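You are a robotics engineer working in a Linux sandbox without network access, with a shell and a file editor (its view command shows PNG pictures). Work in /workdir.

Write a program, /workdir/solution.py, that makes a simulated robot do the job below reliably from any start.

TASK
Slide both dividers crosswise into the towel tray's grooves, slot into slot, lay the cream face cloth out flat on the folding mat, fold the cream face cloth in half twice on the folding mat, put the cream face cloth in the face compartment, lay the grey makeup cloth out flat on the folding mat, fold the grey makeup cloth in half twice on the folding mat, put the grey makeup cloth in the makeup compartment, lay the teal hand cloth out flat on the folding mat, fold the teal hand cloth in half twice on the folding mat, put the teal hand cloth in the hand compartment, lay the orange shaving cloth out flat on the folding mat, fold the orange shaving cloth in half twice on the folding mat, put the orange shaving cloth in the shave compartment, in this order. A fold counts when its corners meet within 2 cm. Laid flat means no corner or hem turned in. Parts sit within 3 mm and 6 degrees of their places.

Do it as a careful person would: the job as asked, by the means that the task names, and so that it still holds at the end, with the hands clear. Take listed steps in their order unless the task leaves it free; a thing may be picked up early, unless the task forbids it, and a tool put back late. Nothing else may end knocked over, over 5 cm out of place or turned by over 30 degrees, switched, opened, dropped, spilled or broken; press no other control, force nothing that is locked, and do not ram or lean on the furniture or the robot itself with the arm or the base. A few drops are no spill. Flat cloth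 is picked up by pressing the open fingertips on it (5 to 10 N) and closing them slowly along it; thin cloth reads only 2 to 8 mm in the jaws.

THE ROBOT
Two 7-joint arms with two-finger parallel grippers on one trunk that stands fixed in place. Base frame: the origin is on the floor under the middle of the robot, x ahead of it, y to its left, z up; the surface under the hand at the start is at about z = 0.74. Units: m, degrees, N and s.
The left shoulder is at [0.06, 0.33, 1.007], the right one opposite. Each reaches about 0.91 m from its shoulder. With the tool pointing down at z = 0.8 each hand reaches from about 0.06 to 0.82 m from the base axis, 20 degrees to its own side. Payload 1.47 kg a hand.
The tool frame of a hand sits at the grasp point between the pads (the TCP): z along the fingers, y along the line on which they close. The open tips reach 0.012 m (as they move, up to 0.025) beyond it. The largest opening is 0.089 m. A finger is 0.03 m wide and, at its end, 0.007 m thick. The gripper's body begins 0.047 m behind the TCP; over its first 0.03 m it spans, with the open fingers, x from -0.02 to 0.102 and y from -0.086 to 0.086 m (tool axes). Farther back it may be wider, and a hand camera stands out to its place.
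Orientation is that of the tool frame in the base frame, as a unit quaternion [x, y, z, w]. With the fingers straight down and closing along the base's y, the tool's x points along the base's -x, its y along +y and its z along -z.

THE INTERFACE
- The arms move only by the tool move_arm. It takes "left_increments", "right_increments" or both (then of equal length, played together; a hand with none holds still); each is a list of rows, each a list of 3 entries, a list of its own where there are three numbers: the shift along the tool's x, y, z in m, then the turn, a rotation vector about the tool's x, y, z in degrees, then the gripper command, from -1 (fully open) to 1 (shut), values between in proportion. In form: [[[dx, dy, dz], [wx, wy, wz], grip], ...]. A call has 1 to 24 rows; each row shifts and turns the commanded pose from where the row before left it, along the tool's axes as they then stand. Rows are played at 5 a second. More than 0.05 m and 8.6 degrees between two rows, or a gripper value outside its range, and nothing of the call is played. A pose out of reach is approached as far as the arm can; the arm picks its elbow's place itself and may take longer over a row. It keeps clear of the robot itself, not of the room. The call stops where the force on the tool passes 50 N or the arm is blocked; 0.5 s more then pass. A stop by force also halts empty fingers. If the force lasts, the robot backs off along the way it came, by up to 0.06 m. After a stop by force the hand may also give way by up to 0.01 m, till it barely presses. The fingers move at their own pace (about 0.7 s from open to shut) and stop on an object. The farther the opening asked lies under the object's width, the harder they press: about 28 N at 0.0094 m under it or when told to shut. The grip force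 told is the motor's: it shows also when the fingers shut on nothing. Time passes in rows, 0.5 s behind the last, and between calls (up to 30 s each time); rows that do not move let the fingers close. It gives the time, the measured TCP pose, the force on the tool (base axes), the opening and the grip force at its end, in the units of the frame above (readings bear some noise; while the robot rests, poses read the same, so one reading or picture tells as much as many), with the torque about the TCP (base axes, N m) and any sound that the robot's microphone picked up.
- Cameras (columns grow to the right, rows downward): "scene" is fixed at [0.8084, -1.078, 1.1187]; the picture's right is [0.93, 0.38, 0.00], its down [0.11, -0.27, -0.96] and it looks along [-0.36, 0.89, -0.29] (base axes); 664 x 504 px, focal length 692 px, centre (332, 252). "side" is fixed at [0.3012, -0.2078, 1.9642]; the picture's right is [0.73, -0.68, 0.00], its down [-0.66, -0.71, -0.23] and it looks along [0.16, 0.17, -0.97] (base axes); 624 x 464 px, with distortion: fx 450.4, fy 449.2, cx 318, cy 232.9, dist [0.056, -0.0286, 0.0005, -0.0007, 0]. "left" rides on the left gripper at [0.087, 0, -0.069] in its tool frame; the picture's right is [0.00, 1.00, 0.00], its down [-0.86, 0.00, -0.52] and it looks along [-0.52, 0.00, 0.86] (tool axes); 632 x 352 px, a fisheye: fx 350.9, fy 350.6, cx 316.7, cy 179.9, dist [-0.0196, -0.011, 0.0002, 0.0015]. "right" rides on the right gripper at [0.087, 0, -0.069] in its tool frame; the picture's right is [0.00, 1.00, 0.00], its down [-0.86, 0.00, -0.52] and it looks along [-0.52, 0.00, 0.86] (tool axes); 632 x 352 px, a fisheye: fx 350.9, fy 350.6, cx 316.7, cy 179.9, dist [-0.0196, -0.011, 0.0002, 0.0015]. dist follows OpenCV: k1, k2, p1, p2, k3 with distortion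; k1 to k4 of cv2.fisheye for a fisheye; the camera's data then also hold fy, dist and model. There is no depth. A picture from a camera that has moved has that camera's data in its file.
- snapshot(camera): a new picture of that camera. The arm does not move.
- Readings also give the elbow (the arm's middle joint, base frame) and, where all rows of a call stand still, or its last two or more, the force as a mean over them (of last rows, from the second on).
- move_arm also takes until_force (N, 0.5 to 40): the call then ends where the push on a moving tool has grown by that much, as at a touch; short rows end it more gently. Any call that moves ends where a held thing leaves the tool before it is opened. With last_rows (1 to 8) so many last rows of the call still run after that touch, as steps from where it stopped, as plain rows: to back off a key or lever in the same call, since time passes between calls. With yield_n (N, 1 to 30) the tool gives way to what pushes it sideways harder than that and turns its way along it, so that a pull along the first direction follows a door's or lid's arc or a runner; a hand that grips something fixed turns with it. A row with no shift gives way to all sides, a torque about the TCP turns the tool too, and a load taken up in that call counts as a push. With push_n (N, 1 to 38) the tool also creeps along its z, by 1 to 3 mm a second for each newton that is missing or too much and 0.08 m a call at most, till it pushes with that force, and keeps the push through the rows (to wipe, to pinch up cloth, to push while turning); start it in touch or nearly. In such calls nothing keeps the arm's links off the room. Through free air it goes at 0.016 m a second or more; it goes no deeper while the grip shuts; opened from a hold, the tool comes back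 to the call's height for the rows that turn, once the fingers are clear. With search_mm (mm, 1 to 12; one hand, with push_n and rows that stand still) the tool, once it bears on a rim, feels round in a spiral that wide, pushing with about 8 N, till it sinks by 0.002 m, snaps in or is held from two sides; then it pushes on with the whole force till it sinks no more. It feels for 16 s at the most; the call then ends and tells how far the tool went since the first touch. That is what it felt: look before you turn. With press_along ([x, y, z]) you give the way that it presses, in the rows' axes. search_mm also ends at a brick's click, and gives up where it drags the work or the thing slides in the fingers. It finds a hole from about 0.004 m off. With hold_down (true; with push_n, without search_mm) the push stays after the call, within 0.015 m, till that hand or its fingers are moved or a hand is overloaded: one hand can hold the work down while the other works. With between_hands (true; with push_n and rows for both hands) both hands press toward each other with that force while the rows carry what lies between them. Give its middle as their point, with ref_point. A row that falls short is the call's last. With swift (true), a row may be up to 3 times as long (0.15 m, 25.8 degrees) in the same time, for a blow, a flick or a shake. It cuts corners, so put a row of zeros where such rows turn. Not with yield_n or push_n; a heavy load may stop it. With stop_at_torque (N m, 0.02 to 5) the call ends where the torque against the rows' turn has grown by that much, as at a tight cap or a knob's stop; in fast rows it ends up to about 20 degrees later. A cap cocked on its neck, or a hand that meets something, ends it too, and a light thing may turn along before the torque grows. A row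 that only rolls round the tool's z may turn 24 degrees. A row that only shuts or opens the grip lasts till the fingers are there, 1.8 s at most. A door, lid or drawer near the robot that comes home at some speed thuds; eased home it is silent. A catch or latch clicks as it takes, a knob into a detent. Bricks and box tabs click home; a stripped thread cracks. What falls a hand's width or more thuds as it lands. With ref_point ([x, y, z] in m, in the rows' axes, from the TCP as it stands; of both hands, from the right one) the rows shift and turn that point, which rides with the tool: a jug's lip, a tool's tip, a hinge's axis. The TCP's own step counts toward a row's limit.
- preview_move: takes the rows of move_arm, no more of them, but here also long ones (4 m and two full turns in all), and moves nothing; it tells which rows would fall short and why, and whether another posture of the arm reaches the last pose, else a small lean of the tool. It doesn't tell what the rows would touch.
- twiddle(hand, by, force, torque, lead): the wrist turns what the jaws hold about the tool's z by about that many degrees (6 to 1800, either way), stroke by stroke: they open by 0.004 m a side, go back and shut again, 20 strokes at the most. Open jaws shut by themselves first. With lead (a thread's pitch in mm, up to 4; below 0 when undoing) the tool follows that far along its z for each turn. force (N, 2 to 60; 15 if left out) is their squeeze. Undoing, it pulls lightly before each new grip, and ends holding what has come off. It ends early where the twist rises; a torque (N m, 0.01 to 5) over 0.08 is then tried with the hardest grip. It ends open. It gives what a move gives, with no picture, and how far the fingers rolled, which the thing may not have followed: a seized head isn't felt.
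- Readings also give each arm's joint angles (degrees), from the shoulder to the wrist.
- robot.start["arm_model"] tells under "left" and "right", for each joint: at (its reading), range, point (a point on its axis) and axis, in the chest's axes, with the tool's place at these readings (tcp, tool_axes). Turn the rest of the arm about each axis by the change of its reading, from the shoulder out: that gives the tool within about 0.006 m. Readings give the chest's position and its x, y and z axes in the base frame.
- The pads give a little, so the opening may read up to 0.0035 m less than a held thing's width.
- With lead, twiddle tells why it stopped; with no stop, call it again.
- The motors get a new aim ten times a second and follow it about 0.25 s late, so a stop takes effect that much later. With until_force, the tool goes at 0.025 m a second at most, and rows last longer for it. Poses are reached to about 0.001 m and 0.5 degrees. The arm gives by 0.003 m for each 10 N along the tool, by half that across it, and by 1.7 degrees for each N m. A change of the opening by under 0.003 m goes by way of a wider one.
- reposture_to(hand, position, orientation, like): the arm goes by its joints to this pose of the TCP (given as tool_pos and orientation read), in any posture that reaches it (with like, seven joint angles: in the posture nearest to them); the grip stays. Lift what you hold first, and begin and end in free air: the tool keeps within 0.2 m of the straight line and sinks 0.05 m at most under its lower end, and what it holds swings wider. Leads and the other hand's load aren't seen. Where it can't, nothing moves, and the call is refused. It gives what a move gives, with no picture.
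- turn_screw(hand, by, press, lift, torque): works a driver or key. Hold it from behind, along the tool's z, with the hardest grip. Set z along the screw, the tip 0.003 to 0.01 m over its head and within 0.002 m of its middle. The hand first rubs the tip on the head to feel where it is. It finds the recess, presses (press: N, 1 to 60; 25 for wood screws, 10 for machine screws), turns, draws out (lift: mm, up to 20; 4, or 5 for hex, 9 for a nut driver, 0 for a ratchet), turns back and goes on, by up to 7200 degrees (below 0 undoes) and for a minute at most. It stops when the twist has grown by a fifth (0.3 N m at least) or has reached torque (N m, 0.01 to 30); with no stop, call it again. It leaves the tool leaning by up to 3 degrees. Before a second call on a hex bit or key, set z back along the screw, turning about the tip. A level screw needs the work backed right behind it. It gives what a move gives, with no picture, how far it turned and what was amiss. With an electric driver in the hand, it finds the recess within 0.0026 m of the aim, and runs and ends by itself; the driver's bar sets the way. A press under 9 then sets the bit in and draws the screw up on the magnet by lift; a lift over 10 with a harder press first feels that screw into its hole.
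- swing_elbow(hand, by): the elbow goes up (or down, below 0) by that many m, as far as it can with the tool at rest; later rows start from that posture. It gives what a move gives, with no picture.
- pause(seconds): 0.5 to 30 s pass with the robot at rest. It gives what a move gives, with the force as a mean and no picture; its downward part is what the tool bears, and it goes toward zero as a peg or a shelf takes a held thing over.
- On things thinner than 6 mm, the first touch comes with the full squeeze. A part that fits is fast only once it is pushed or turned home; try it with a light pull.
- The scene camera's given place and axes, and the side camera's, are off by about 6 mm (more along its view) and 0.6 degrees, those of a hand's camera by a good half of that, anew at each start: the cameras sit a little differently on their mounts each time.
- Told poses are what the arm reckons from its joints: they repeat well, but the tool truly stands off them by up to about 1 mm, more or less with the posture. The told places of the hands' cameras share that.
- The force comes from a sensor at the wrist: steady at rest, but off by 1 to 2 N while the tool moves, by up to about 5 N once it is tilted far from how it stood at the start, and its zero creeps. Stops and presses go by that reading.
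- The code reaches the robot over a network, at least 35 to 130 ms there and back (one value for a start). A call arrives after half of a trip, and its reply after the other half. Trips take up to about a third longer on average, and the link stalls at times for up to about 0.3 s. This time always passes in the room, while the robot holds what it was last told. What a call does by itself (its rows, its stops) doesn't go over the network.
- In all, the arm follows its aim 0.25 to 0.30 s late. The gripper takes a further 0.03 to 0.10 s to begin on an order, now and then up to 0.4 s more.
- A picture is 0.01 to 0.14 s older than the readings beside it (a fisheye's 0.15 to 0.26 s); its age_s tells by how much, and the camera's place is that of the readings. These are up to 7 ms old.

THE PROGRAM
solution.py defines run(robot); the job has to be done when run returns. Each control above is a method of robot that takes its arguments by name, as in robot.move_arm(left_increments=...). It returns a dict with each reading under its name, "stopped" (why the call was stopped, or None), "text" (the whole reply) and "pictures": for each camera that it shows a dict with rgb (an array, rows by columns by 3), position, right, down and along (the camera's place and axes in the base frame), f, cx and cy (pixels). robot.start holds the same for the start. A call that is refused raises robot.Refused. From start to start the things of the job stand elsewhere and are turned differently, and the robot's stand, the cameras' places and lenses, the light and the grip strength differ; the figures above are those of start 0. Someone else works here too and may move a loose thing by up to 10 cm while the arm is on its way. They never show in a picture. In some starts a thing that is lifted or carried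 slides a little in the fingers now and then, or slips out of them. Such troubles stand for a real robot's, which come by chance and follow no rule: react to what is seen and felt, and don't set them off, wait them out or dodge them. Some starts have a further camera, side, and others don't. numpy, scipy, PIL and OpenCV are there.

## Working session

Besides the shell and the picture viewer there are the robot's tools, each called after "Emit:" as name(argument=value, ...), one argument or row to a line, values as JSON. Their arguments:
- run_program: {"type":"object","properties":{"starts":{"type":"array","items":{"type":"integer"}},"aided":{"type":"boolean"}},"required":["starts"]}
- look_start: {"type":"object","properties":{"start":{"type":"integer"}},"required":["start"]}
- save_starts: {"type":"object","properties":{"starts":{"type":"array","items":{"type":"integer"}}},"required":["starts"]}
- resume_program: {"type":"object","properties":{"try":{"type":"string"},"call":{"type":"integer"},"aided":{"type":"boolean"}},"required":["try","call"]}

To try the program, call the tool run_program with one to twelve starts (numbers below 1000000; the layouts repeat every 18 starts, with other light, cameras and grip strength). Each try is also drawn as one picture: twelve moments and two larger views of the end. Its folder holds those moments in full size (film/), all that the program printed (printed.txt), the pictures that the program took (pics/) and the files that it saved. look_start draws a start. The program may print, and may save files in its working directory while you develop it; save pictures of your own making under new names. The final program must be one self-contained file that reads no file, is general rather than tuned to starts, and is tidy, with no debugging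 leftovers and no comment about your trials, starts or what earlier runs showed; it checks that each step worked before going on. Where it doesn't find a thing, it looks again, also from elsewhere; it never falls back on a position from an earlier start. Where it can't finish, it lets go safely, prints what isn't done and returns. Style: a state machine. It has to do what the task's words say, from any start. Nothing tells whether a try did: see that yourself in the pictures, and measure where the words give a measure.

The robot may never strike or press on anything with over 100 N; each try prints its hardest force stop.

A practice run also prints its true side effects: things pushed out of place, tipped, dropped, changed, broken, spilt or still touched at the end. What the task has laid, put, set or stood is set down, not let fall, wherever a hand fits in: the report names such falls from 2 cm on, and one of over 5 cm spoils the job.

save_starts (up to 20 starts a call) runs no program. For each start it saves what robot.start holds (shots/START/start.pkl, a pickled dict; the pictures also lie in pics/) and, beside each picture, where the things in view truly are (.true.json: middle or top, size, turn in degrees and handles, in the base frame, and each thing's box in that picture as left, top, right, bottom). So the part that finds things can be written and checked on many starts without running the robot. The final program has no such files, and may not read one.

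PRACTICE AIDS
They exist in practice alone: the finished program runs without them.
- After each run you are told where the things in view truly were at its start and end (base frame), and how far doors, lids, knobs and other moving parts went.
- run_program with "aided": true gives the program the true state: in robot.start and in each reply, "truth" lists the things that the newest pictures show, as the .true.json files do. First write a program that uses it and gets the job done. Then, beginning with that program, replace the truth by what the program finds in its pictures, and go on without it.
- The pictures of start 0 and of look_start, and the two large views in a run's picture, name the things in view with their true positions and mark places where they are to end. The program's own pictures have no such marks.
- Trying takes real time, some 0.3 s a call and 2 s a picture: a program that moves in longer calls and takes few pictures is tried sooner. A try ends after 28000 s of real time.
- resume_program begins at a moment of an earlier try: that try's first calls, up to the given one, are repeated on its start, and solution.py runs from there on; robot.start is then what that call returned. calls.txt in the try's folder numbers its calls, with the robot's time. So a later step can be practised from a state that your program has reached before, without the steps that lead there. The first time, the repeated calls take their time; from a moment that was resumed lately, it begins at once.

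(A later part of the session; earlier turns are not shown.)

```bash
cd /workdir; ls; wc -l src/*.py; cat b.sh
```

```text
b.sh
counter
cv.py
ed.py
f1v.py
inhand.py
insp.py
last.py
lib.py
lint.py
load.txt
mont.py
pics
pics.py
runs
seq.sh
shots
solution.py
src
st.py
start0
t1.py
t2.py
t3.py
t4.py
t5.py
t6.py
tr.sh
tt.py
tx.sh
v
    75 src/a_head.py
   237 src/b_motion.py
    64 src/base0.py
   187 src/c_vision.py
   172 src/d_eyes.py
    32 src/dev.py
    54 src/e_outline.py
   665 src/g_job.py
    43 src/kin.py
    12 src/p1.py
    34 src/p2.py
    65 src/p3.py
    38 src/p4.py
    24 src/p5.py
    42 src/p6.py
    19 src/p7.py
    22 src/p8.py
    44 src/q.py
     3 src/x1.py
    17 src/x2.py
    13 src/x3.py
  1862 total
#!/bin/sh
cd /workdir; if [ -n "$1" ]; then cat src/[a-z]_*.py src/dev.py src/q.py src/$1.py > solution.py; else cat src/[a-z]_*.py > solution.py; fi; python lint.py
```

```bash
cd /workdir; cat src/a_head.py src/b_motion.py
```

```text
"""Fits the two dividers into the towel tray, then lays out, folds and stows the four cloths."""
import re
from collections import Counter
from contextlib import suppress
from enum import Enum, auto

import cv2
import numpy as np
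from scipy import ndimage, optimize
from scipy.spatial.transform import Rotation

HANDS = ("left", "right")
SIDE = {"left": 1, "right": -1}
FULL_OPEN, ARM_LENGTH, FOLDED_LENGTH, HAND_LENGTH = 0.089, 0.711, 0.19, 0.272
TABLE_Z, MAT_Z, FLOOR_Z, RIM_Z, DIVIDER_Z = 0.740, 0.743, 0.745, 0.780, 0.789
CLEAR_Z = 0.85
CAMERA_FROM_TIPS = (0.087, 0.0, -0.081)
SLABS = {"mat": ((0.1495, 0.1845), MAT_Z), "tray": ((0.1865, 0.1765), RIM_Z)}
SURFACES = {"mat": ("mat",), "tray": ("tray", "wall")}
DIVIDERS = {"short": 0.334, "long": 0.354}
DIVIDER_HEIGHT, GRIP_DEPTH = 0.045, 0.021
GRIP_OFFSET = {"short": 0.0, "long": 0.025}
DIP_OFFSETS = ((-0.003, 0.0), (-0.0035, -0.0015), (-0.0035, 0.0015), (-0.001, 0.0), (-0.0055, 0.0))
CLOTH_SIDE = 0.255
COMPARTMENTS = {"cream": "face", "grey": "makeup", "teal": "hand", "orange": "shave"}

# Colours relative to the table: log brightness, red over green, yellow over blue.
TONES = {
    "table": (-0.10, 0.00, 0.00), "mat": (-0.80, -0.11, -0.28), "tray": (-0.45, 0.22, 0.45),
    "cream": (-0.10, 0.03, 0.115), "grey": (-0.50, -0.025, -0.135), "teal": (-0.55, -0.67, -0.41),
    "orange": (-0.75, 0.55, 0.80), "wall": (-1.30, 0.37, 0.79), "divider": (-1.30, 0.19, 0.06),
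}


class Trouble(Exception):
    """A step that cannot be completed."""


class Interrupted(Exception):
    """A move that ended early, as when a held thing slips out."""


def unit(v):
    v = np.asarray(v, float)
    return v / (np.linalg.norm(v) + 1e-12)


def heading(v):
    return float(np.degrees(np.arctan2(v[1], v[0])))


def direction(degrees):
    return np.array([np.cos(np.radians(degrees)), np.sin(np.radians(degrees))])


def left_of(v):
    return np.array([-v[1], v[0]])


def wrap(degrees, period=360.0):
    return (degrees + period / 2) % period - period / 2


def distance(a, b):
    return float(np.linalg.norm(np.asarray(a) - np.asarray(b)))


def lifted(xy, z):
    return np.concatenate([xy, np.full(np.shape(xy)[:-1] + (1,), z)], -1)


def other(hand):
    return "right" if hand == "left" else "left"


# ---------------------------------------------------------------- motion

def pose(xy, z, az, width, lean=(0.0, 0.0)):
    """A hand's state: fingertip place, azimuth of its camera side, lean of the fingers (degrees toward x, y), opening."""
    return np.array([xy[0], xy[1], z, az, lean[0], lean[1], width], float)


def changed(p, xy=None, z=None, az=None, width=None, lean=None):
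    return pose(p[:2] if xy is None else xy, p[2] if z is None else z, p[3] if az is None else az,
                p[6] if width is None else width, p[4:6] if lean is None else lean)


def shifted(p, xy=(0.0, 0.0), z=0.0, **others):
    return changed(p, xy=p[:2] + xy, z=p[2] + z, **others)


def backed(p, by):
    """The pose drawn back along its fingers."""
    return p - np.r_[rotation_of(p).apply([0, 0, by]), 0, 0, 0, 0]


def rotation_of(p):
    return Rotation.from_rotvec([p[5], -p[4], 0], degrees=True) * Rotation.from_euler("xz", [180, p[3]], degrees=True)


def tip_reach(width):
    """How far the fingertips stand beyond the TCP; they swing on links of 55 mm."""
    return np.sqrt(0.055 ** 2 - (width / 2 - 0.009) ** 2) - 0.030


def tcp_of(p):
    return p[:3] - rotation_of(p).apply([0, 0, tip_reach(p[6])])


def camera_pose(xy, z, az, lean=0.0):
    """The pose of the open hand that brings its camera to a place."""
    p = pose(xy, z, az, FULL_OPEN, lean * direction(az))
    return p - np.r_[rotation_of(p).apply(CAMERA_FROM_TIPS), 0, 0, 0, 0]


def grip_command(width):
    return float(np.clip(1 - 2 * width / FULL_OPEN, -1, 1))


class Arm:
    """Kinematics of one arm."""

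    def __init__(self, start, hand):
        model = start["arm_model"][hand]
        axes, origin = np.array(start["chest axes"]).T, np.array(start["chest position"])
        self.at, self.range = np.array(model["at"]), np.array(model["range"])
        self.points = np.array(model["point"]) @ axes.T + origin
        self.axes = np.array([unit(axes @ a) for a in model["axis"]])
        self.tcp = axes @ model["tcp"] + origin
        self.tool = Rotation.from_matrix(axes @ np.array(model["tool_axes"]).T).as_matrix()
        self.shoulder = self.points[0, :2]

    def forward(self, joints):
        turn, shift, points, axes = np.eye(3), np.zeros(3), [], []
        steps = Rotation.from_rotvec(self.axes * np.radians(joints - self.at)[:, None]).as_matrix()
        for point, axis, step in zip(self.points, self.axes, steps):
            points.append(turn @ point + shift)
            axes.append(turn @ axis)
            shift, turn = shift + turn @ (point - step @ point), turn @ step
        return turn @ self.tcp + shift, turn @ self.tool, np.array(points), np.array(axes)

    def posture(self, p):
        """Joint angles that reach a pose with the elbow up and the wrist near the middle of its range."""
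        goal = rotation_of(p).as_matrix()
        rest = np.array([self.outward(p[:2]) * self.axes[0, 2], 10, 0, 100, 0, 70, 0])
        joints = rest.copy()
        for i in range(60):
            tcp, tool, points, axes = self.forward(joints)
            error = np.r_[tcp_of(p) - tcp, 0.3 * Rotation.from_matrix(goal @ tool.T).as_rotvec()]
            jac = np.vstack([np.cross(axes, tcp - points).T, 0.3 * axes.T])
            inverse = jac.T @ np.linalg.inv(jac @ jac.T + 1e-4 * np.eye(6))
            step = np.degrees(inverse @ error)
            if i < 45:
                step += (np.eye(7) - inverse @ jac) @ ((rest - joints) * [0.1, 0.02, 0.2, 0.02, 0.05, 0.05, 0.02])
            step *= min(1.0, 15 / (np.abs(step).max() + 1e-9))
            joints = np.clip(joints + step, self.range[:, 0] + 5, self.range[:, 1] - 5)
        return joints

    def outward(self, xy):
        return heading(np.asarray(xy) - self.shoulder)

    def azimuth(self, xy, az, period=360.0):
        """The azimuth equal to az (up to the period) that is nearest to the middle of the wrist's range."""
        return self.outward(xy) + wrap(az - self.outward(xy), period)

    def lean(self, xy, z=MAT_Z, wanted=(0.0, 0.0)):
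        """The lean of the fingers, nearest to the wanted one, with which the arm reaches a place."""
        reach = np.asarray(xy) - self.shoulder
        leans = wanted + np.outer(np.arange(0, 70, 0.5), unit(reach))
        fingers = Rotation.from_rotvec(leans @ [[0, -1, 0], [1, 0, 0]], degrees=True).apply([0, 0, -1])
        stretch = np.linalg.norm(lifted(xy, z) - HAND_LENGTH * fingers - self.points[0], axis=1)
        lean = leans[np.maximum(stretch, ARM_LENGTH - 0.06 * np.clip(z - MAT_Z, 0, 0.15)).argmin()]
        nearest = np.sqrt(max(FOLDED_LENGTH ** 2 - (z + HAND_LENGTH - self.points[0, 2]) ** 2, 0))
        too_near = np.degrees((nearest - np.linalg.norm(reach)) / HAND_LENGTH) + lean @ unit(reach)
        return lean - unit(reach) * max(too_near, 0)

    def reaching(self, p):
        return changed(p, lean=self.lean(p[:2], p[2], p[4:6]))

    def overhead(self, xy, z, az=None, lean=28.0):
        """A pose from which the camera looks down on a place."""
        az = self.outward(xy) if az is None else az
        place = xy - 0.04 * direction(az)
        limit = 0.69 + 0.25 * np.sin(np.radians(lean)) * (direction(az) @ unit(place - self.shoulder))
        place = self.shoulder + unit(place - self.shoulder) * np.clip(distance(place, self.shoulder), 0.22, limit)
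        return pose(place, z, az, FULL_OPEN, lean * direction(az))


class Hands:
    """Moves both hands along straight legs between poses and keeps track of what was commanded."""

    def __init__(self, robot):
        self.robot, self.reading = robot, robot.start
        self.arms = {hand: Arm(robot.start, hand) for hand in HANDS}
        self.at = {}
        for hand in HANDS:
            self.resync(hand, 0.0 if self.width(hand) < 0.015 else self.width(hand))

    def width(self, hand):
        return self.reading[hand + "_grip_width"]

    def force(self, hand):
        return np.array(self.reading[hand + "_force"])

    def torque(self, hand):
        return np.array(self.reading[hand + "_ft_torque"])

    def holds(self, hand):
        return self.at[hand][6] == 0 and self.width(hand) > 0.0008

    def position(self, hand):
        return self.reading[hand + "_tool_pos"] + self.rotation(hand).apply([0, 0, tip_reach(self.width(hand))])

    def rotation(self, hand):
        return Rotation.from_quat(self.reading[hand + "_orientation"])

    def measured(self, hand):
        place, turn = self.position(hand), self.rotation(hand)
        fingers = turn.apply([0, 0, 1])
        lean = unit(fingers[:2]) * np.degrees(np.arctan2(np.linalg.norm(fingers[:2]), -fingers[2]))
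        upright = Rotation.from_rotvec([lean[1], -lean[0], 0], degrees=True).inv() * turn
        az = self.arms[hand].azimuth(place[:2], heading(upright.apply([1, 0, 0])))
        return pose(place, place[2], az, self.width(hand), lean)

    def resync(self, hand, width):
        self.at[hand] = changed(self.measured(hand), width=width)

    def reposture(self, hand, goal):
        with suppress(self.robot.Refused):
            self.reading = self.robot.reposture_to(
                hand=hand, position=tcp_of(goal).tolist(), orientation=rotation_of(goal).as_quat().tolist(),
                like=self.arms[hand].posture(goal).tolist())
            self.at[hand] = changed(goal, width=self.at[hand][6])

    def travel(self, **goals):
        """Brings hands to their goals by way of the free air above the things on the table."""
        goals = {hand: self.arms[hand].reaching(p) for hand, p in goals.items()}
        legs = [{hand: changed(p, z=max(p[2], CLEAR_Z)) for hand, p in goals.items()}]
        if min(self.at[hand][2] for hand in goals) < CLEAR_Z - 0.01:
            legs.insert(0, {hand: changed(self.at[hand], z=max(self.at[hand][2], CLEAR_Z)) for hand in goals})
        if any(self.holds(hand) for hand in goals):
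            self.carry(*legs, goals, goals)
        else:
            self.move(*legs, dict(goals, step=0.04), goals, swift=True)
        for hand, goal in goals.items():
            if not self.arrived(hand, goal) or (self.wound_up(hand) and not self.holds(hand)):
                self.move({hand: changed(self.at[hand], z=max(self.at[hand][2], CLEAR_Z + 0.06))})
                self.reposture(hand, self.arms[hand].reaching(changed(goal, z=max(goal[2], CLEAR_Z + 0.06))))
                self.move({hand: goal})
            self.resync(hand, goal[6])

    def wound_up(self, hand):
        """Whether the first and third joints, which can undo each other, have drifted toward their ends."""
        first, _, third = self.reading[hand + "_joint angles"][:3]
        return abs(first - third) > 170

    def arrived(self, hand, goal):
        return (distance(self.reading[hand + "_tool_pos"], tcp_of(goal)) < 0.006
                and (self.rotation(hand) * rotation_of(goal).inv()).magnitude() < np.radians(4))

    def move(self, *legs, **options):
        """Each leg maps hands to poses; "step" is its pace in m a row and "rows" its least length.

        Returns whether the whole way was played."""
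        used = [hand for hand in HANDS if any(hand in leg for leg in legs)]
        pace, turn_pace = (0.07, 20.0) if options.get("swift") else (0.046, 8.2)
        track = {hand: [self.at[hand]] for hand in used}
        for leg in legs:
            spans = {hand: self.arms[hand].reaching(leg[hand]) - track[hand][-1] if hand in leg else np.zeros(7)
                     for hand in used}
            count = int(np.ceil(max([leg.get("rows", 1)] + [max(
                np.linalg.norm(s[:3]) / leg.get("step", pace),
                (np.linalg.norm(s[3:6]) + 0.3 * min(abs(s[3]), np.linalg.norm(s[4:6]))) / turn_pace)
                for s in spans.values()])))
            for hand in used:
                first = track[hand][-1]
                track[hand] += [first + spans[hand] * (k + 1) / count for k in range(count)]
        begin = 0
        while begin < len(track[used[0]]) - 1:
            if self.play({hand: [self.at[hand]] + track[hand][begin + 1:begin + 25] for hand in used}, options):
                begin += 24
            elif "left the tool" in (self.reading["stopped"] or "") and all(self.at[hand][6] > 0 for hand in used):
                begin += int(re.search(r"\d+", self.reading["stopped"])[0]) - 1
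            else:
                return False
        return True

    def carry(self, *legs, **options):
        if not self.move(*legs, **options):
            raise Interrupted

    def play(self, track, options):
        rows = {}
        for hand, poses in track.items():
            turns = [rotation_of(p) for p in poses]
            rows[hand + "_increments"] = [
                [ra.inv().apply(tcp_of(b) - tcp_of(a)).round(6).tolist(),
                 (ra.inv() * rb).as_rotvec(degrees=True).round(4).tolist(), grip_command(b[6])]
                for a, b, ra, rb in zip(poses, poses[1:], turns, turns[1:])]
        self.reading = self.robot.move_arm(**rows, **options)
        stopped = bool(self.reading["stopped"])
        for hand, poses in track.items():
            self.at[hand] = poses[-1]
            if stopped or any(hand in key and "out of reach" in key for key in self.reading):
                self.resync(hand, poses[-1][6])
            elif "push_n" in options:
                fingers = rotation_of(poses[-1]).apply([0, 0, 1])
                crept = (self.position(hand) - poses[-1][:3] - 0.0003 * self.force(hand)) @ fingers
                self.at[hand] = poses[-1] + np.r_[crept * fingers, 0, 0, 0, 0]
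        return not stopped
```

```bash
cd /workdir; cat src/c_vision.py src/d_eyes.py src/e_outline.py
```

```text
# ---------------------------------------------------------------- cameras

class Slab:
    """A level rectangle: its centre, its yaw in degrees, its half sizes and the height of its top."""

    def __init__(self, centre, yaw, half, z):
        self.centre, self.yaw, self.half, self.z = np.array(centre, float), float(yaw), np.array(half, float), z
        self.axes = np.array([direction(yaw), direction(yaw + 90)])

    def at(self, *local):
        return self.centre + np.squeeze(local) @ self.axes

    def local(self, xy):
        return (np.asarray(xy) - self.centre) @ self.axes.T

    def outside(self, xy):
        """How far points lie outside; negative inside."""
        return (np.abs(self.local(xy)) - self.half).max(-1)

    def placed(self, x, y, yaw):
        return Slab((x, y), yaw, self.half, self.z)


class Grid:
    """A level raster: rows run along the yaw's direction and columns to its left."""

    def __init__(self, centre, half, z, cell=0.001, yaw=0.0):
        self.frame, self.cell = Slab(centre, yaw, np.broadcast_to(half, 2), z), cell
        shape = np.round(2 * self.frame.half / cell).astype(int) + 1
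        self.xy = self.frame.at(np.stack(np.indices(shape), -1) * cell - self.frame.half)
        self.points = np.dstack([self.xy, np.full(shape, z)])

    def disc(self, diameter):
        return cv2.getStructuringElement(cv2.MORPH_ELLIPSE, (int(diameter / self.cell) | 1,) * 2)

    def blob(self, mask, thinnest):
        """The largest part of a mask, without holes and without streaks thinner than the given width."""
        parts, count = ndimage.label(cv2.morphologyEx(mask.astype(np.uint8), cv2.MORPH_OPEN, self.disc(thinnest)))
        if count == 0:
            return np.zeros_like(mask)
        core = parts == 1 + np.argmax(np.bincount(parts.ravel())[1:])
        return ndimage.binary_fill_holes(mask & (cv2.dilate(core.astype(np.uint8), self.disc(thinnest)) > 0))

    def area(self, mask):
        return mask.sum() * self.cell ** 2

    def outline(self, mask):
        """The border of a mask's largest part: points 1 mm apart, counter-clockwise."""
        contours = cv2.findContours(mask.astype(np.uint8), cv2.RETR_EXTERNAL, cv2.CHAIN_APPROX_NONE)[0]
        columns, rows = max(contours, key=cv2.contourArea)[:, 0].T
        points = ndimage.gaussian_filter1d(self.xy[rows, columns], 1.5, axis=0, mode="wrap")
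        if cv2.contourArea(points.astype(np.float32), True) < 0:
            points = points[::-1]
        points = np.vstack([points, points[:1]])
        way = np.r_[0, np.cumsum(np.linalg.norm(np.diff(points, axis=0), axis=1))]
        return np.column_stack([np.interp(np.arange(0, way[-1], 0.001), way, c) for c in points.T])


class View:
    """A picture of a hand camera, with the table's colour and a correction of the camera's seat on its mount."""

    def __init__(self, picture, white, mount):
        self.picture = picture
        self.focal = np.array([picture["f"], picture["fy"]])
        self.centre = np.array([picture["cx"], picture["cy"]])
        self.told = Rotation.from_matrix(np.column_stack([picture[k] for k in ("right", "down", "along")]))
        self.seat(mount)
        self.rgb = ((picture["rgb"] + 4.0) / (white + 4.0)).astype(np.float32)

    def seat(self, mount):
        self.place = self.picture["position"] + self.told.apply(mount[:3])
        self.axes = (self.told * Rotation.from_rotvec(mount[3:])).as_matrix()

    def hide(self, points):
        """Blanks what lies behind the convex body of these points."""
        if ((points - self.place) @ self.axes[:, 2]).max() > 0:
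            mask = np.zeros(self.rgb.shape[:2], np.uint8)
            cv2.fillConvexPoly(mask, cv2.convexHull(self.pixels(points).round().astype(np.int32)), 1)
            self.rgb[mask > 0] = np.nan

    def bend(self, angle):
        return angle * np.polyval(np.r_[self.picture["dist"][::-1], 1], angle ** 2)

    def pixels(self, points):
        local = (np.asarray(points) - self.place) @ self.axes
        radius = np.hypot(local[..., 0], local[..., 1]) + 1e-12
        angle = np.minimum(np.arctan2(radius, local[..., 2]), 1.4)
        return local[..., :2] * (self.bend(angle) / radius)[..., None] * self.focal + self.centre

    def rays(self, pixels):
        flat = (np.asarray(pixels) - self.centre) / self.focal
        bent = np.linalg.norm(flat, axis=-1) + 1e-12
        angle = bent
        for _ in range(8):
            angle = angle + bent - self.bend(angle)
        return np.concatenate([flat * (np.sin(angle) / bent)[..., None], np.cos(angle)[..., None]], -1) @ self.axes.T

    def on_plane(self, pixels, z):
        rays = self.rays(pixels)
        return self.place[:2] + rays[..., :2] * ((z - self.place[2]) / rays[..., 2])[..., None]

    def sample(self, points):
        """Colours relative to the table's at an array (rows, columns, 3) of points; NaN where unseen."""
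        where = self.pixels(points).astype(np.float32)
        return cv2.remap(self.rgb, where[..., 0], where[..., 1], cv2.INTER_LINEAR, borderValue=(np.nan,) * 3)


def composite(views, grid):
    """The grid's colours, each from the nearest camera that sees it."""
    samples = np.array([view.sample(grid.points) for view in views])
    far = np.array([np.linalg.norm(grid.xy - view.place[:2], axis=-1) for view in views]) + 9 * np.isnan(samples[..., 0])
    return np.take_along_axis(samples, far.argmin(0)[None, ..., None], 0)[0]


def tones(rgb):
    """Log brightness, red over green, and yellow over blue less the yellowing of shadows."""
    r, g, b = np.moveaxis(np.log(rgb), -1, 0)
    brightness = (r + g + b) / 3
    return np.stack([brightness, r - g, (r + g) / 2 - b + 0.1 * brightness], -1)


def shows(rgb, *names):
    """Where the colours are nearest to one of the named surfaces."""
    misfit = (((tones(rgb)[..., None, :] - np.float32(list(TONES.values()))) * np.float32([0.05, 1.5, 1])) ** 2).sum(-1)
    return np.isin(misfit.argmin(-1), [list(TONES).index(name) for name in names]) & np.isfinite(rgb[..., 0])


def peak(values):
    """The index of each row's maximum, between whole numbers."""
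    index = np.nan_to_num(values[:, 1:-1], nan=-np.inf).argmax(1) + 1
    a, b, c = (values[np.arange(len(values)), index + k] for k in (-1, 0, 1))
    return index + np.clip(np.nan_to_num(0.5 * (a - c) / (a - 2 * b + c - 1e-12)), -1, 1)


def border_pixels(view, slab, name, reach):
    """Where the borders of the mat or the tray show in a view: (axis, sign, height, pixels) for each side."""
    sides, across = [], np.arange(-reach - 0.005, reach + 0.005, 0.0005)
    for axis, sign in ((0, 1), (0, -1), (1, 1), (1, -1)):
        z = TABLE_Z if sign * slab.local(view.place[:2])[axis] > slab.half[axis] else slab.z
        out = sign * slab.axes[axis]
        feet = slab.centre + out * slab.half[axis] + np.outer(
            np.linspace(-0.92, 0.92, 30) * slab.half[1 - axis], slab.axes[1 - axis])
        rgb = np.mean([view.sample(lifted(feet[:, None] + across[:, None] * out + shift * left_of(out), z))
                       for shift in (-0.003, -0.001, 0.001, 0.003)], 0)
        contrast = rgb @ ((-1, 0, 1) if name == "tray" else (0, 0, 1))
        index = 10 + peak(ndimage.gaussian_filter1d(contrast, 1.5, axis=1, order=1)[:, 10:-10])
        rows, whole = np.arange(len(feet)), index.round().astype(int)
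        inner, outer = (rows, whole - 7), (rows, whole + 7)
        good = shows(rgb[inner], *SURFACES[name]) & (contrast[outer] > contrast[inner] + 0.12)
        good &= shows(rgb[outer], "table", "cream") | (shows(rgb[outer], "mat") & (name != "mat"))
        points = feet + np.outer(across[0] + 0.0005 * index, out)
        sides.append((axis, sign, z, view.pixels(lifted(points[good], z))))
    return sides


def border_misfit(view, slab, sides):
    return np.concatenate([sign * slab.local(view.on_plane(pixels, z))[:, axis] - slab.half[axis]
                           for axis, sign, z, pixels in sides])


def fit_slab(slab, name, views):
    """Moves a slab onto its borders in the views; returns the misfit of its worst side, and the slab."""
    for reach in (0.02, 0.008):
        borders = [(view, border_pixels(view, slab, name, reach)) for view in views]
        side_of = np.concatenate([np.full(len(side[3]), k) for _, sides in borders for k, side in enumerate(sides)])
        seen = np.flatnonzero(np.bincount(side_of, minlength=4) >= 4)
        if len(seen) < 3:
            return np.inf, slab
        fit = optimize.least_squares(
            lambda x: np.concatenate([border_misfit(view, slab.placed(*x), sides) for view, sides in borders]),
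            np.r_[slab.centre, slab.yaw], loss="soft_l1", f_scale=0.001, x_scale=[0.001, 0.001, 0.2], ftol=1e-4)
        slab = slab.placed(*fit.x)
    return max(np.median(np.abs(fit.fun[side_of == k])) for k in seen), slab


def likeliest(grid, evidence, half):
    """The centre and yaw of the rectangle that covers the most evidence."""
    stencil, best = Grid((0, 0), 0.3, 0, grid.cell), []
    for yaw in range(-90, 90, 3):
        inside = Slab((0, 0), yaw, half, 0).outside(stencil.xy) < 0
        score = cv2.filter2D(evidence.astype(np.float32), -1, (inside / inside.sum()).astype(np.float32),
                             borderType=cv2.BORDER_CONSTANT)
        best.append((score.max(), yaw, grid.xy.reshape(-1, 2)[score.argmax()]))
    _, yaw, centre = max(best)
    return centre, yaw


def gripper_parts(width):
    """Convex bodies, in the tool frame, around the pads, the knuckles and, last, the rest of the hand."""
    def body(*sections):
        return np.array([(x, y, z) for xs, ys, z in sections for x in xs for y in ys])

    tip, half = tip_reach(width) + 0.002, width / 2
    waist = ((-0.017, 0.017), (half - 0.002, half + 0.017), tip - 0.042)
    pad = body(((-0.013, 0.013), (half - 0.002, half + 0.009), tip), waist)
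    knuckle = body(waist, ((-0.020, 0.020), (half - 0.008, half + 0.025), tip - 0.055))
    palm = body(*[((-0.05, 0.11), (-0.08, 0.08), z) for z in (-0.04, -0.35)])
    return pad, pad * [1, -1, 1], knuckle, knuckle * [1, -1, 1], palm


def table_grid(z):
    return Grid((0.55, 0.0), (0.5, 0.95), z, 0.005)


class Eyes:
    """Takes pictures with the hand cameras and keeps the places of the mat and the tray up to date."""

    def __init__(self, robot, hands):
        self.robot, self.hands = robot, hands
        self.white, self.mount = {}, {hand: np.zeros(6) for hand in HANDS}
        self.slabs, self.table = {}, None

    def snap(self, hand):
        picture = self.robot.snapshot(camera=hand)["pictures"][hand]
        if hand not in self.white:
            colours = picture["rgb"].reshape(-1, 3)
            self.white[hand] = np.median(colours[colours.min(1) >= np.percentile(colours.min(1), 80)], 0)
        view = View(picture, self.white[hand], self.mount[hand])
        view.hand = hand
        for owner in HANDS:
            for part in gripper_parts(self.hands.width(owner))[:-1 if owner == hand else None]:
                view.hide(self.hands.rotation(owner).apply(part) + self.hands.reading[owner + "_tool_pos"])
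        return view

    def look(self, *cameras, **poses):
        """Brings the hands to the poses and returns a view for each of the cameras."""
        self.hands.travel(**poses)
        return [self.snap(hand) for hand in cameras]

    def update(self, name, views, afresh=False):
        """Measures the mat or the tray, near its last place or else anywhere; tells whether it was found."""
        fits = [] if afresh else [fit_slab(self.slabs[name], name, views)]
        if afresh or fits[0][0] > 0.003:
            half, z = SLABS[name]
            grid = table_grid(z)
            rgb = composite(views, grid)
            centre, yaw = likeliest(grid, shows(rgb, *SURFACES[name]) - 0.5 * shows(rgb, "table", "divider"), half)
            fits += [fit_slab(Slab(centre, wrap(yaw + turn, 180), half, z), name, views) for turn in (0, 90)]
        misfit, slab = min(fits, key=lambda fit: fit[0])
        found = misfit < (0.007 if self.mount["right"].any() else 0.016)
        if found:
            self.slabs[name] = slab
        return found

    def calibrate(self, views):
        """Finds how the cameras sit on the hands, so that all views agree on the mat and the tray."""
        def apply(x):
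            self.mount = {"left": x[:6], "right": x[6:12]}
            self.slabs = {name: slab.placed(*p) for (name, slab), p in zip(self.slabs.items(), x[12:].reshape(2, 3))}
            for view in views:
                view.seat(self.mount[view.hand])

        def misfit(x):
            apply(x)
            return np.concatenate([border_misfit(view, self.slabs[name], sides) for view, name, sides in borders]
                                  + [x[:12] * np.tile(np.repeat([0.3, 0.17], 3), 2)])

        x = np.concatenate([self.mount[hand] for hand in HANDS] + [np.r_[s.centre, s.yaw] for s in self.slabs.values()])
        for reach in (0.012, 0.004):
            borders = [(view, name, border_pixels(view, slab, name, reach))
                       for view in views for name, slab in self.slabs.items()]
            x = optimize.least_squares(misfit, x, loss="soft_l1", f_scale=0.0005, ftol=1e-4,
                                       x_scale=np.r_[np.full(12, 0.001), [0.001, 0.001, 0.2] * 2]).x
            apply(x)

    def mark_table(self):
        """Marks the work area round the mat; it begins where the mat or the tray does, whichever is nearer."""
        mat, tray = self.slabs["mat"], self.slabs["tray"]
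        ahead = direction(wrap(mat.yaw, 90))
        near = min(s.centre @ ahead - np.abs(s.axes @ ahead) @ s.half for s in (mat, tray)) - 0.002
        self.table = Slab(mat.centre + ahead * (near + 0.3 - mat.centre @ ahead), heading(ahead), (0.3, 0.7), TABLE_Z)

    def spot_dividers(self, views):
        """The rough centre and yaw of the dividers that stand outside the tray."""
        grid = table_grid(0.772)
        rgb = composite(views, grid)
        free = (self.slabs["tray"].outside(grid.xy) > 0.005) & (self.table.outside(grid.xy) < 0)
        return likeliest(grid, shows(rgb, "divider", "tray", "cream") & (tones(rgb)[..., 0] < -0.8) & free, (0.17, 0.03))

    def silhouette(self, colour, views, grid):
        """Where every view that sees the spot shows the cloth of this colour, and where no view sees."""
        samples = [cv2.GaussianBlur(view.sample(grid.points), (3, 3), 0) for view in views]
        unseen = np.all([np.isnan(rgb[..., 0]) for rgb in samples], 0) | (self.table.outside(grid.xy) > 0)
        mask = np.all([shows(rgb, colour) | np.isnan(rgb[..., 0]) for rgb in samples], 0) & ~unseen
        return grid.blob(mask, 0.013), unseen

    def cloth(self, colour, views, centre, half=0.3, z=MAT_Z + 0.002):
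        """The outline of a cloth near a place, or None."""
        grid = Grid(centre, half, z, 0.00125)
        mask, unseen = self.silhouette(colour, views, grid)
        if grid.area(mask) < 0.004:
            return None
        cut = grid.xy[unseen & (cv2.dilate(mask.astype(np.uint8), grid.disc(0.006)) > 0)]
        return Outline(grid.outline(mask), grid.area(mask), grid.xy[mask].mean(0), cut)


def find_divider(view, length, centre, allowed):
    """The top edge of the standing divider of this length, seen from above, or None."""
    grid = Grid(centre, 0.25, DIVIDER_Z)
    brightness, red, yellow = np.moveaxis(np.nan_to_num(tones(cv2.GaussianBlur(view.sample(grid.points), (3, 3), 0))), -1, 0)
    ridge = cv2.morphologyEx(red - 0.45 * yellow, cv2.MORPH_TOPHAT, grid.disc(0.017))
    points = grid.xy[(ridge > 0.09) & (brightness < -0.6) & (red > 0.13) & (red < 0.42) & allowed(grid.xy)]
    best = 0.25, None
    for _ in range(3):
        if len(points) < 300:
            break
        offsets = np.round((points[::3] - centre) @ direction(np.arange(0, 180, 0.5)) / 0.002).astype(int) + 200
        votes = ndimage.uniform_filter1d(np.array([np.bincount(o, minlength=401) for o in offsets.T], float), 3)
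        angle, offset = np.unravel_index(votes.argmax(), votes.shape)
        across = np.abs((points - centre) @ direction(angle / 2) - (offset - 200) * 0.002)
        line, points = points[across < 0.005], points[across > 0.015]
        middle = line.mean(0)
        along = np.linalg.eigh(np.cov(line.T))[1][:, 1]
        way = np.arange(-0.25, 0.25, 0.0005)
        profile = tones(view.sample(lifted(middle + np.outer(way, along), DIVIDER_Z)[None]))[0, :, 0]
        step = np.nan_to_num(np.roll(profile, -5) - np.roll(profile, 5))
        span = int(round(length / 0.0005))
        ends = np.minimum(-ndimage.minimum_filter1d(step, 9)[:-span], ndimage.maximum_filter1d(step, 9)[span:])
        first = 12 + ends[12:-12].argmax()
        filled = np.histogram((line - middle) @ along, 30, (way[first], way[first] + length))[0] > 5
        if filled.mean() > 0.55 and ends[first] > best[0]:
            slope = ndimage.gaussian_filter1d(np.exp(profile), 1.5, order=1)
            found = peak(np.array([-slope[first - 12:first + 13], slope[first + span - 12:first + span + 13]])) - 12
            middle = middle + along * (way[first] + length / 2 + 0.0005 * found.mean())
            best = ends[first], Slab(middle, heading(along), (length / 2, 0.0025), DIVIDER_Z)
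    return best[1]


def read_labels(view, tray):
    """Which quarter of the tray bears which word, as signs along the tray's axes."""
    def pattern(ink):
        strokes = (np.diff(1 * (ink > 0.5)) > 0).sum(1)
        rows, columns = np.nonzero((ink > 0.5) & (ndimage.median_filter(strokes, 5) >= 0.3 * strokes.max())[:, None])
        if len(rows) < 20:
            raise Trouble("the tray's labels can't be read")
        crop = cv2.resize(ink[rows.min():rows.max() + 1, columns.min():columns.max() + 1], (96, 16),
                          interpolation=cv2.INTER_AREA)
        crop = cv2.GaussianBlur(crop, (0, 0), 1.5)
        return unit((crop - crop.mean()).ravel()), np.log((np.ptp(columns) + 1) / (np.ptp(rows) + 1))

    words = [pattern(cv2.putText(np.zeros((120, 500), np.uint8), word.upper(), (20, 80), cv2.FONT_HERSHEY_TRIPLEX,
                                 2, 1, 3).astype(np.float32)) for word in COMPARTMENTS.values()]
    quarters, inks = [np.array(q) for q in ((1, 1), (1, -1), (-1, 1), (-1, -1))], []
    for quarter in quarters:
        red = view.sample(Grid(tray.at(quarter * (tray.half / 2 - 0.002)), 0.07, FLOOR_Z, yaw=tray.yaw).points)[..., 0]
        red = np.nan_to_num(red, nan=np.nanmedian(red))[::-1, ::-1].copy()
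        ink = 1 - red / cv2.morphologyEx(red, cv2.MORPH_CLOSE, np.ones((11, 11)))
        inks.append(np.clip(ink / np.percentile(ink, 99), 0, 1))
    best = None
    for turn in range(4):
        scores = np.array([[seen @ word - 0.5 * abs(shape - word_shape) for word, word_shape in words]
                           for seen, shape in (pattern(np.rot90(ink, turn)) for ink in inks)])
        order = optimize.linear_sum_assignment(-scores.T)[1]
        total = scores[order, range(4)].sum()
        if best is None or total > best[0]:
            best = total, order
    return {word: quarters[i] for word, i in zip(COMPARTMENTS.values(), best[1])}


class Corner:
    """A pointed place of an outline: its tip, the directions of its two legs, and how much it looks like a hem's corner."""

    def __init__(self, points, index):
        def leg(sign):
            run = points[(index + sign * np.arange(4, 120)) % len(points)]
            way = unit(run[20:26].mean(0) - run[:6].mean(0))
            stray = np.abs((run - run[:26].mean(0)) @ left_of(way)) > 0.0015 + 0.08 * 0.001 * np.arange(len(run))
            return run[:26].mean(0), way, 0.001 * (4 + np.r_[stray, True].argmax())

        (a, self.back, self.back_length), (b, self.on, self.on_length) = leg(-1), leg(1)
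        self.index, self.inward = index, unit(self.back + self.on)
        self.angle = (heading(self.back) - heading(self.on)) % 360
        meeting = a + self.back * ((b - a) @ left_of(self.on)) / (self.back @ left_of(self.on) + 1e-9)
        blunt = distance(meeting, points[index])
        self.tip = meeting if blunt < 0.006 else points[index]
        self.merit = (np.exp(-((self.angle - 88) / 26) ** 2) / (1 + (blunt / 0.006) ** 2)
                      * np.sqrt(min(self.back_length, 0.08) * min(self.on_length, 0.08)) / 0.08)


class Outline:
    """The outline of a cloth as seen from above; cut holds the points where it runs out of sight."""

    def __init__(self, points, area, centre, cut):
        self.points, self.area, self.centre, self.cut = points, area, centre, cut

    def corners(self):
        ahead, behind = np.roll(self.points, -14, 0) - self.points, self.points - np.roll(self.points, 14, 0)
        turn = wrap(np.degrees(np.arctan2(*ahead.T[::-1]) - np.arctan2(*behind.T[::-1])))
        tips = np.flatnonzero((turn > 32) & (turn == ndimage.maximum_filter1d(turn, 31, mode="wrap")))
        return [Corner(self.points, i) for i in tips
                if not len(self.cut) or np.linalg.norm(self.cut - self.points[i], axis=1).min() > 0.008]

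    def stretch(self, first, last):
        return self.points[np.arange(first, first + (last - first) % len(self.points) + 1) % len(self.points)]

    def quadrangle(self):
        """The corners, counter-clockwise, of the four lines that fit the outline best, and its farthest stray from them."""
        centre, size, yaw = cv2.minAreaRect(self.points.astype(np.float32))
        local = Slab(centre, yaw, size, 0).local(self.points)
        tips = [int((local @ signs).argmax()) for signs in ((1, 1), (-1, 1), (-1, -1), (1, -1))]
        normals, offsets, stray = [], [], 0.0
        for first, last in zip(tips, np.roll(tips, -1)):
            side = self.stretch(first, last)
            if len(side) < 40:
                return self.points[tips], np.inf
            normals.append(np.linalg.eigh(np.cov(side[8:-8].T))[1][:, 0])
            offsets.append(side[8:-8].mean(0) @ normals[-1])
            stray = max(stray, np.abs(side @ normals[-1] - offsets[-1]).max())
        corners = np.array([np.linalg.lstsq([normals[k - 1], normals[k]], [offsets[k - 1], offsets[k]])[0]
                            for k in range(4)])
        return corners, max(stray, *(np.linalg.norm(self.points - c, axis=1).min() for c in corners))
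```

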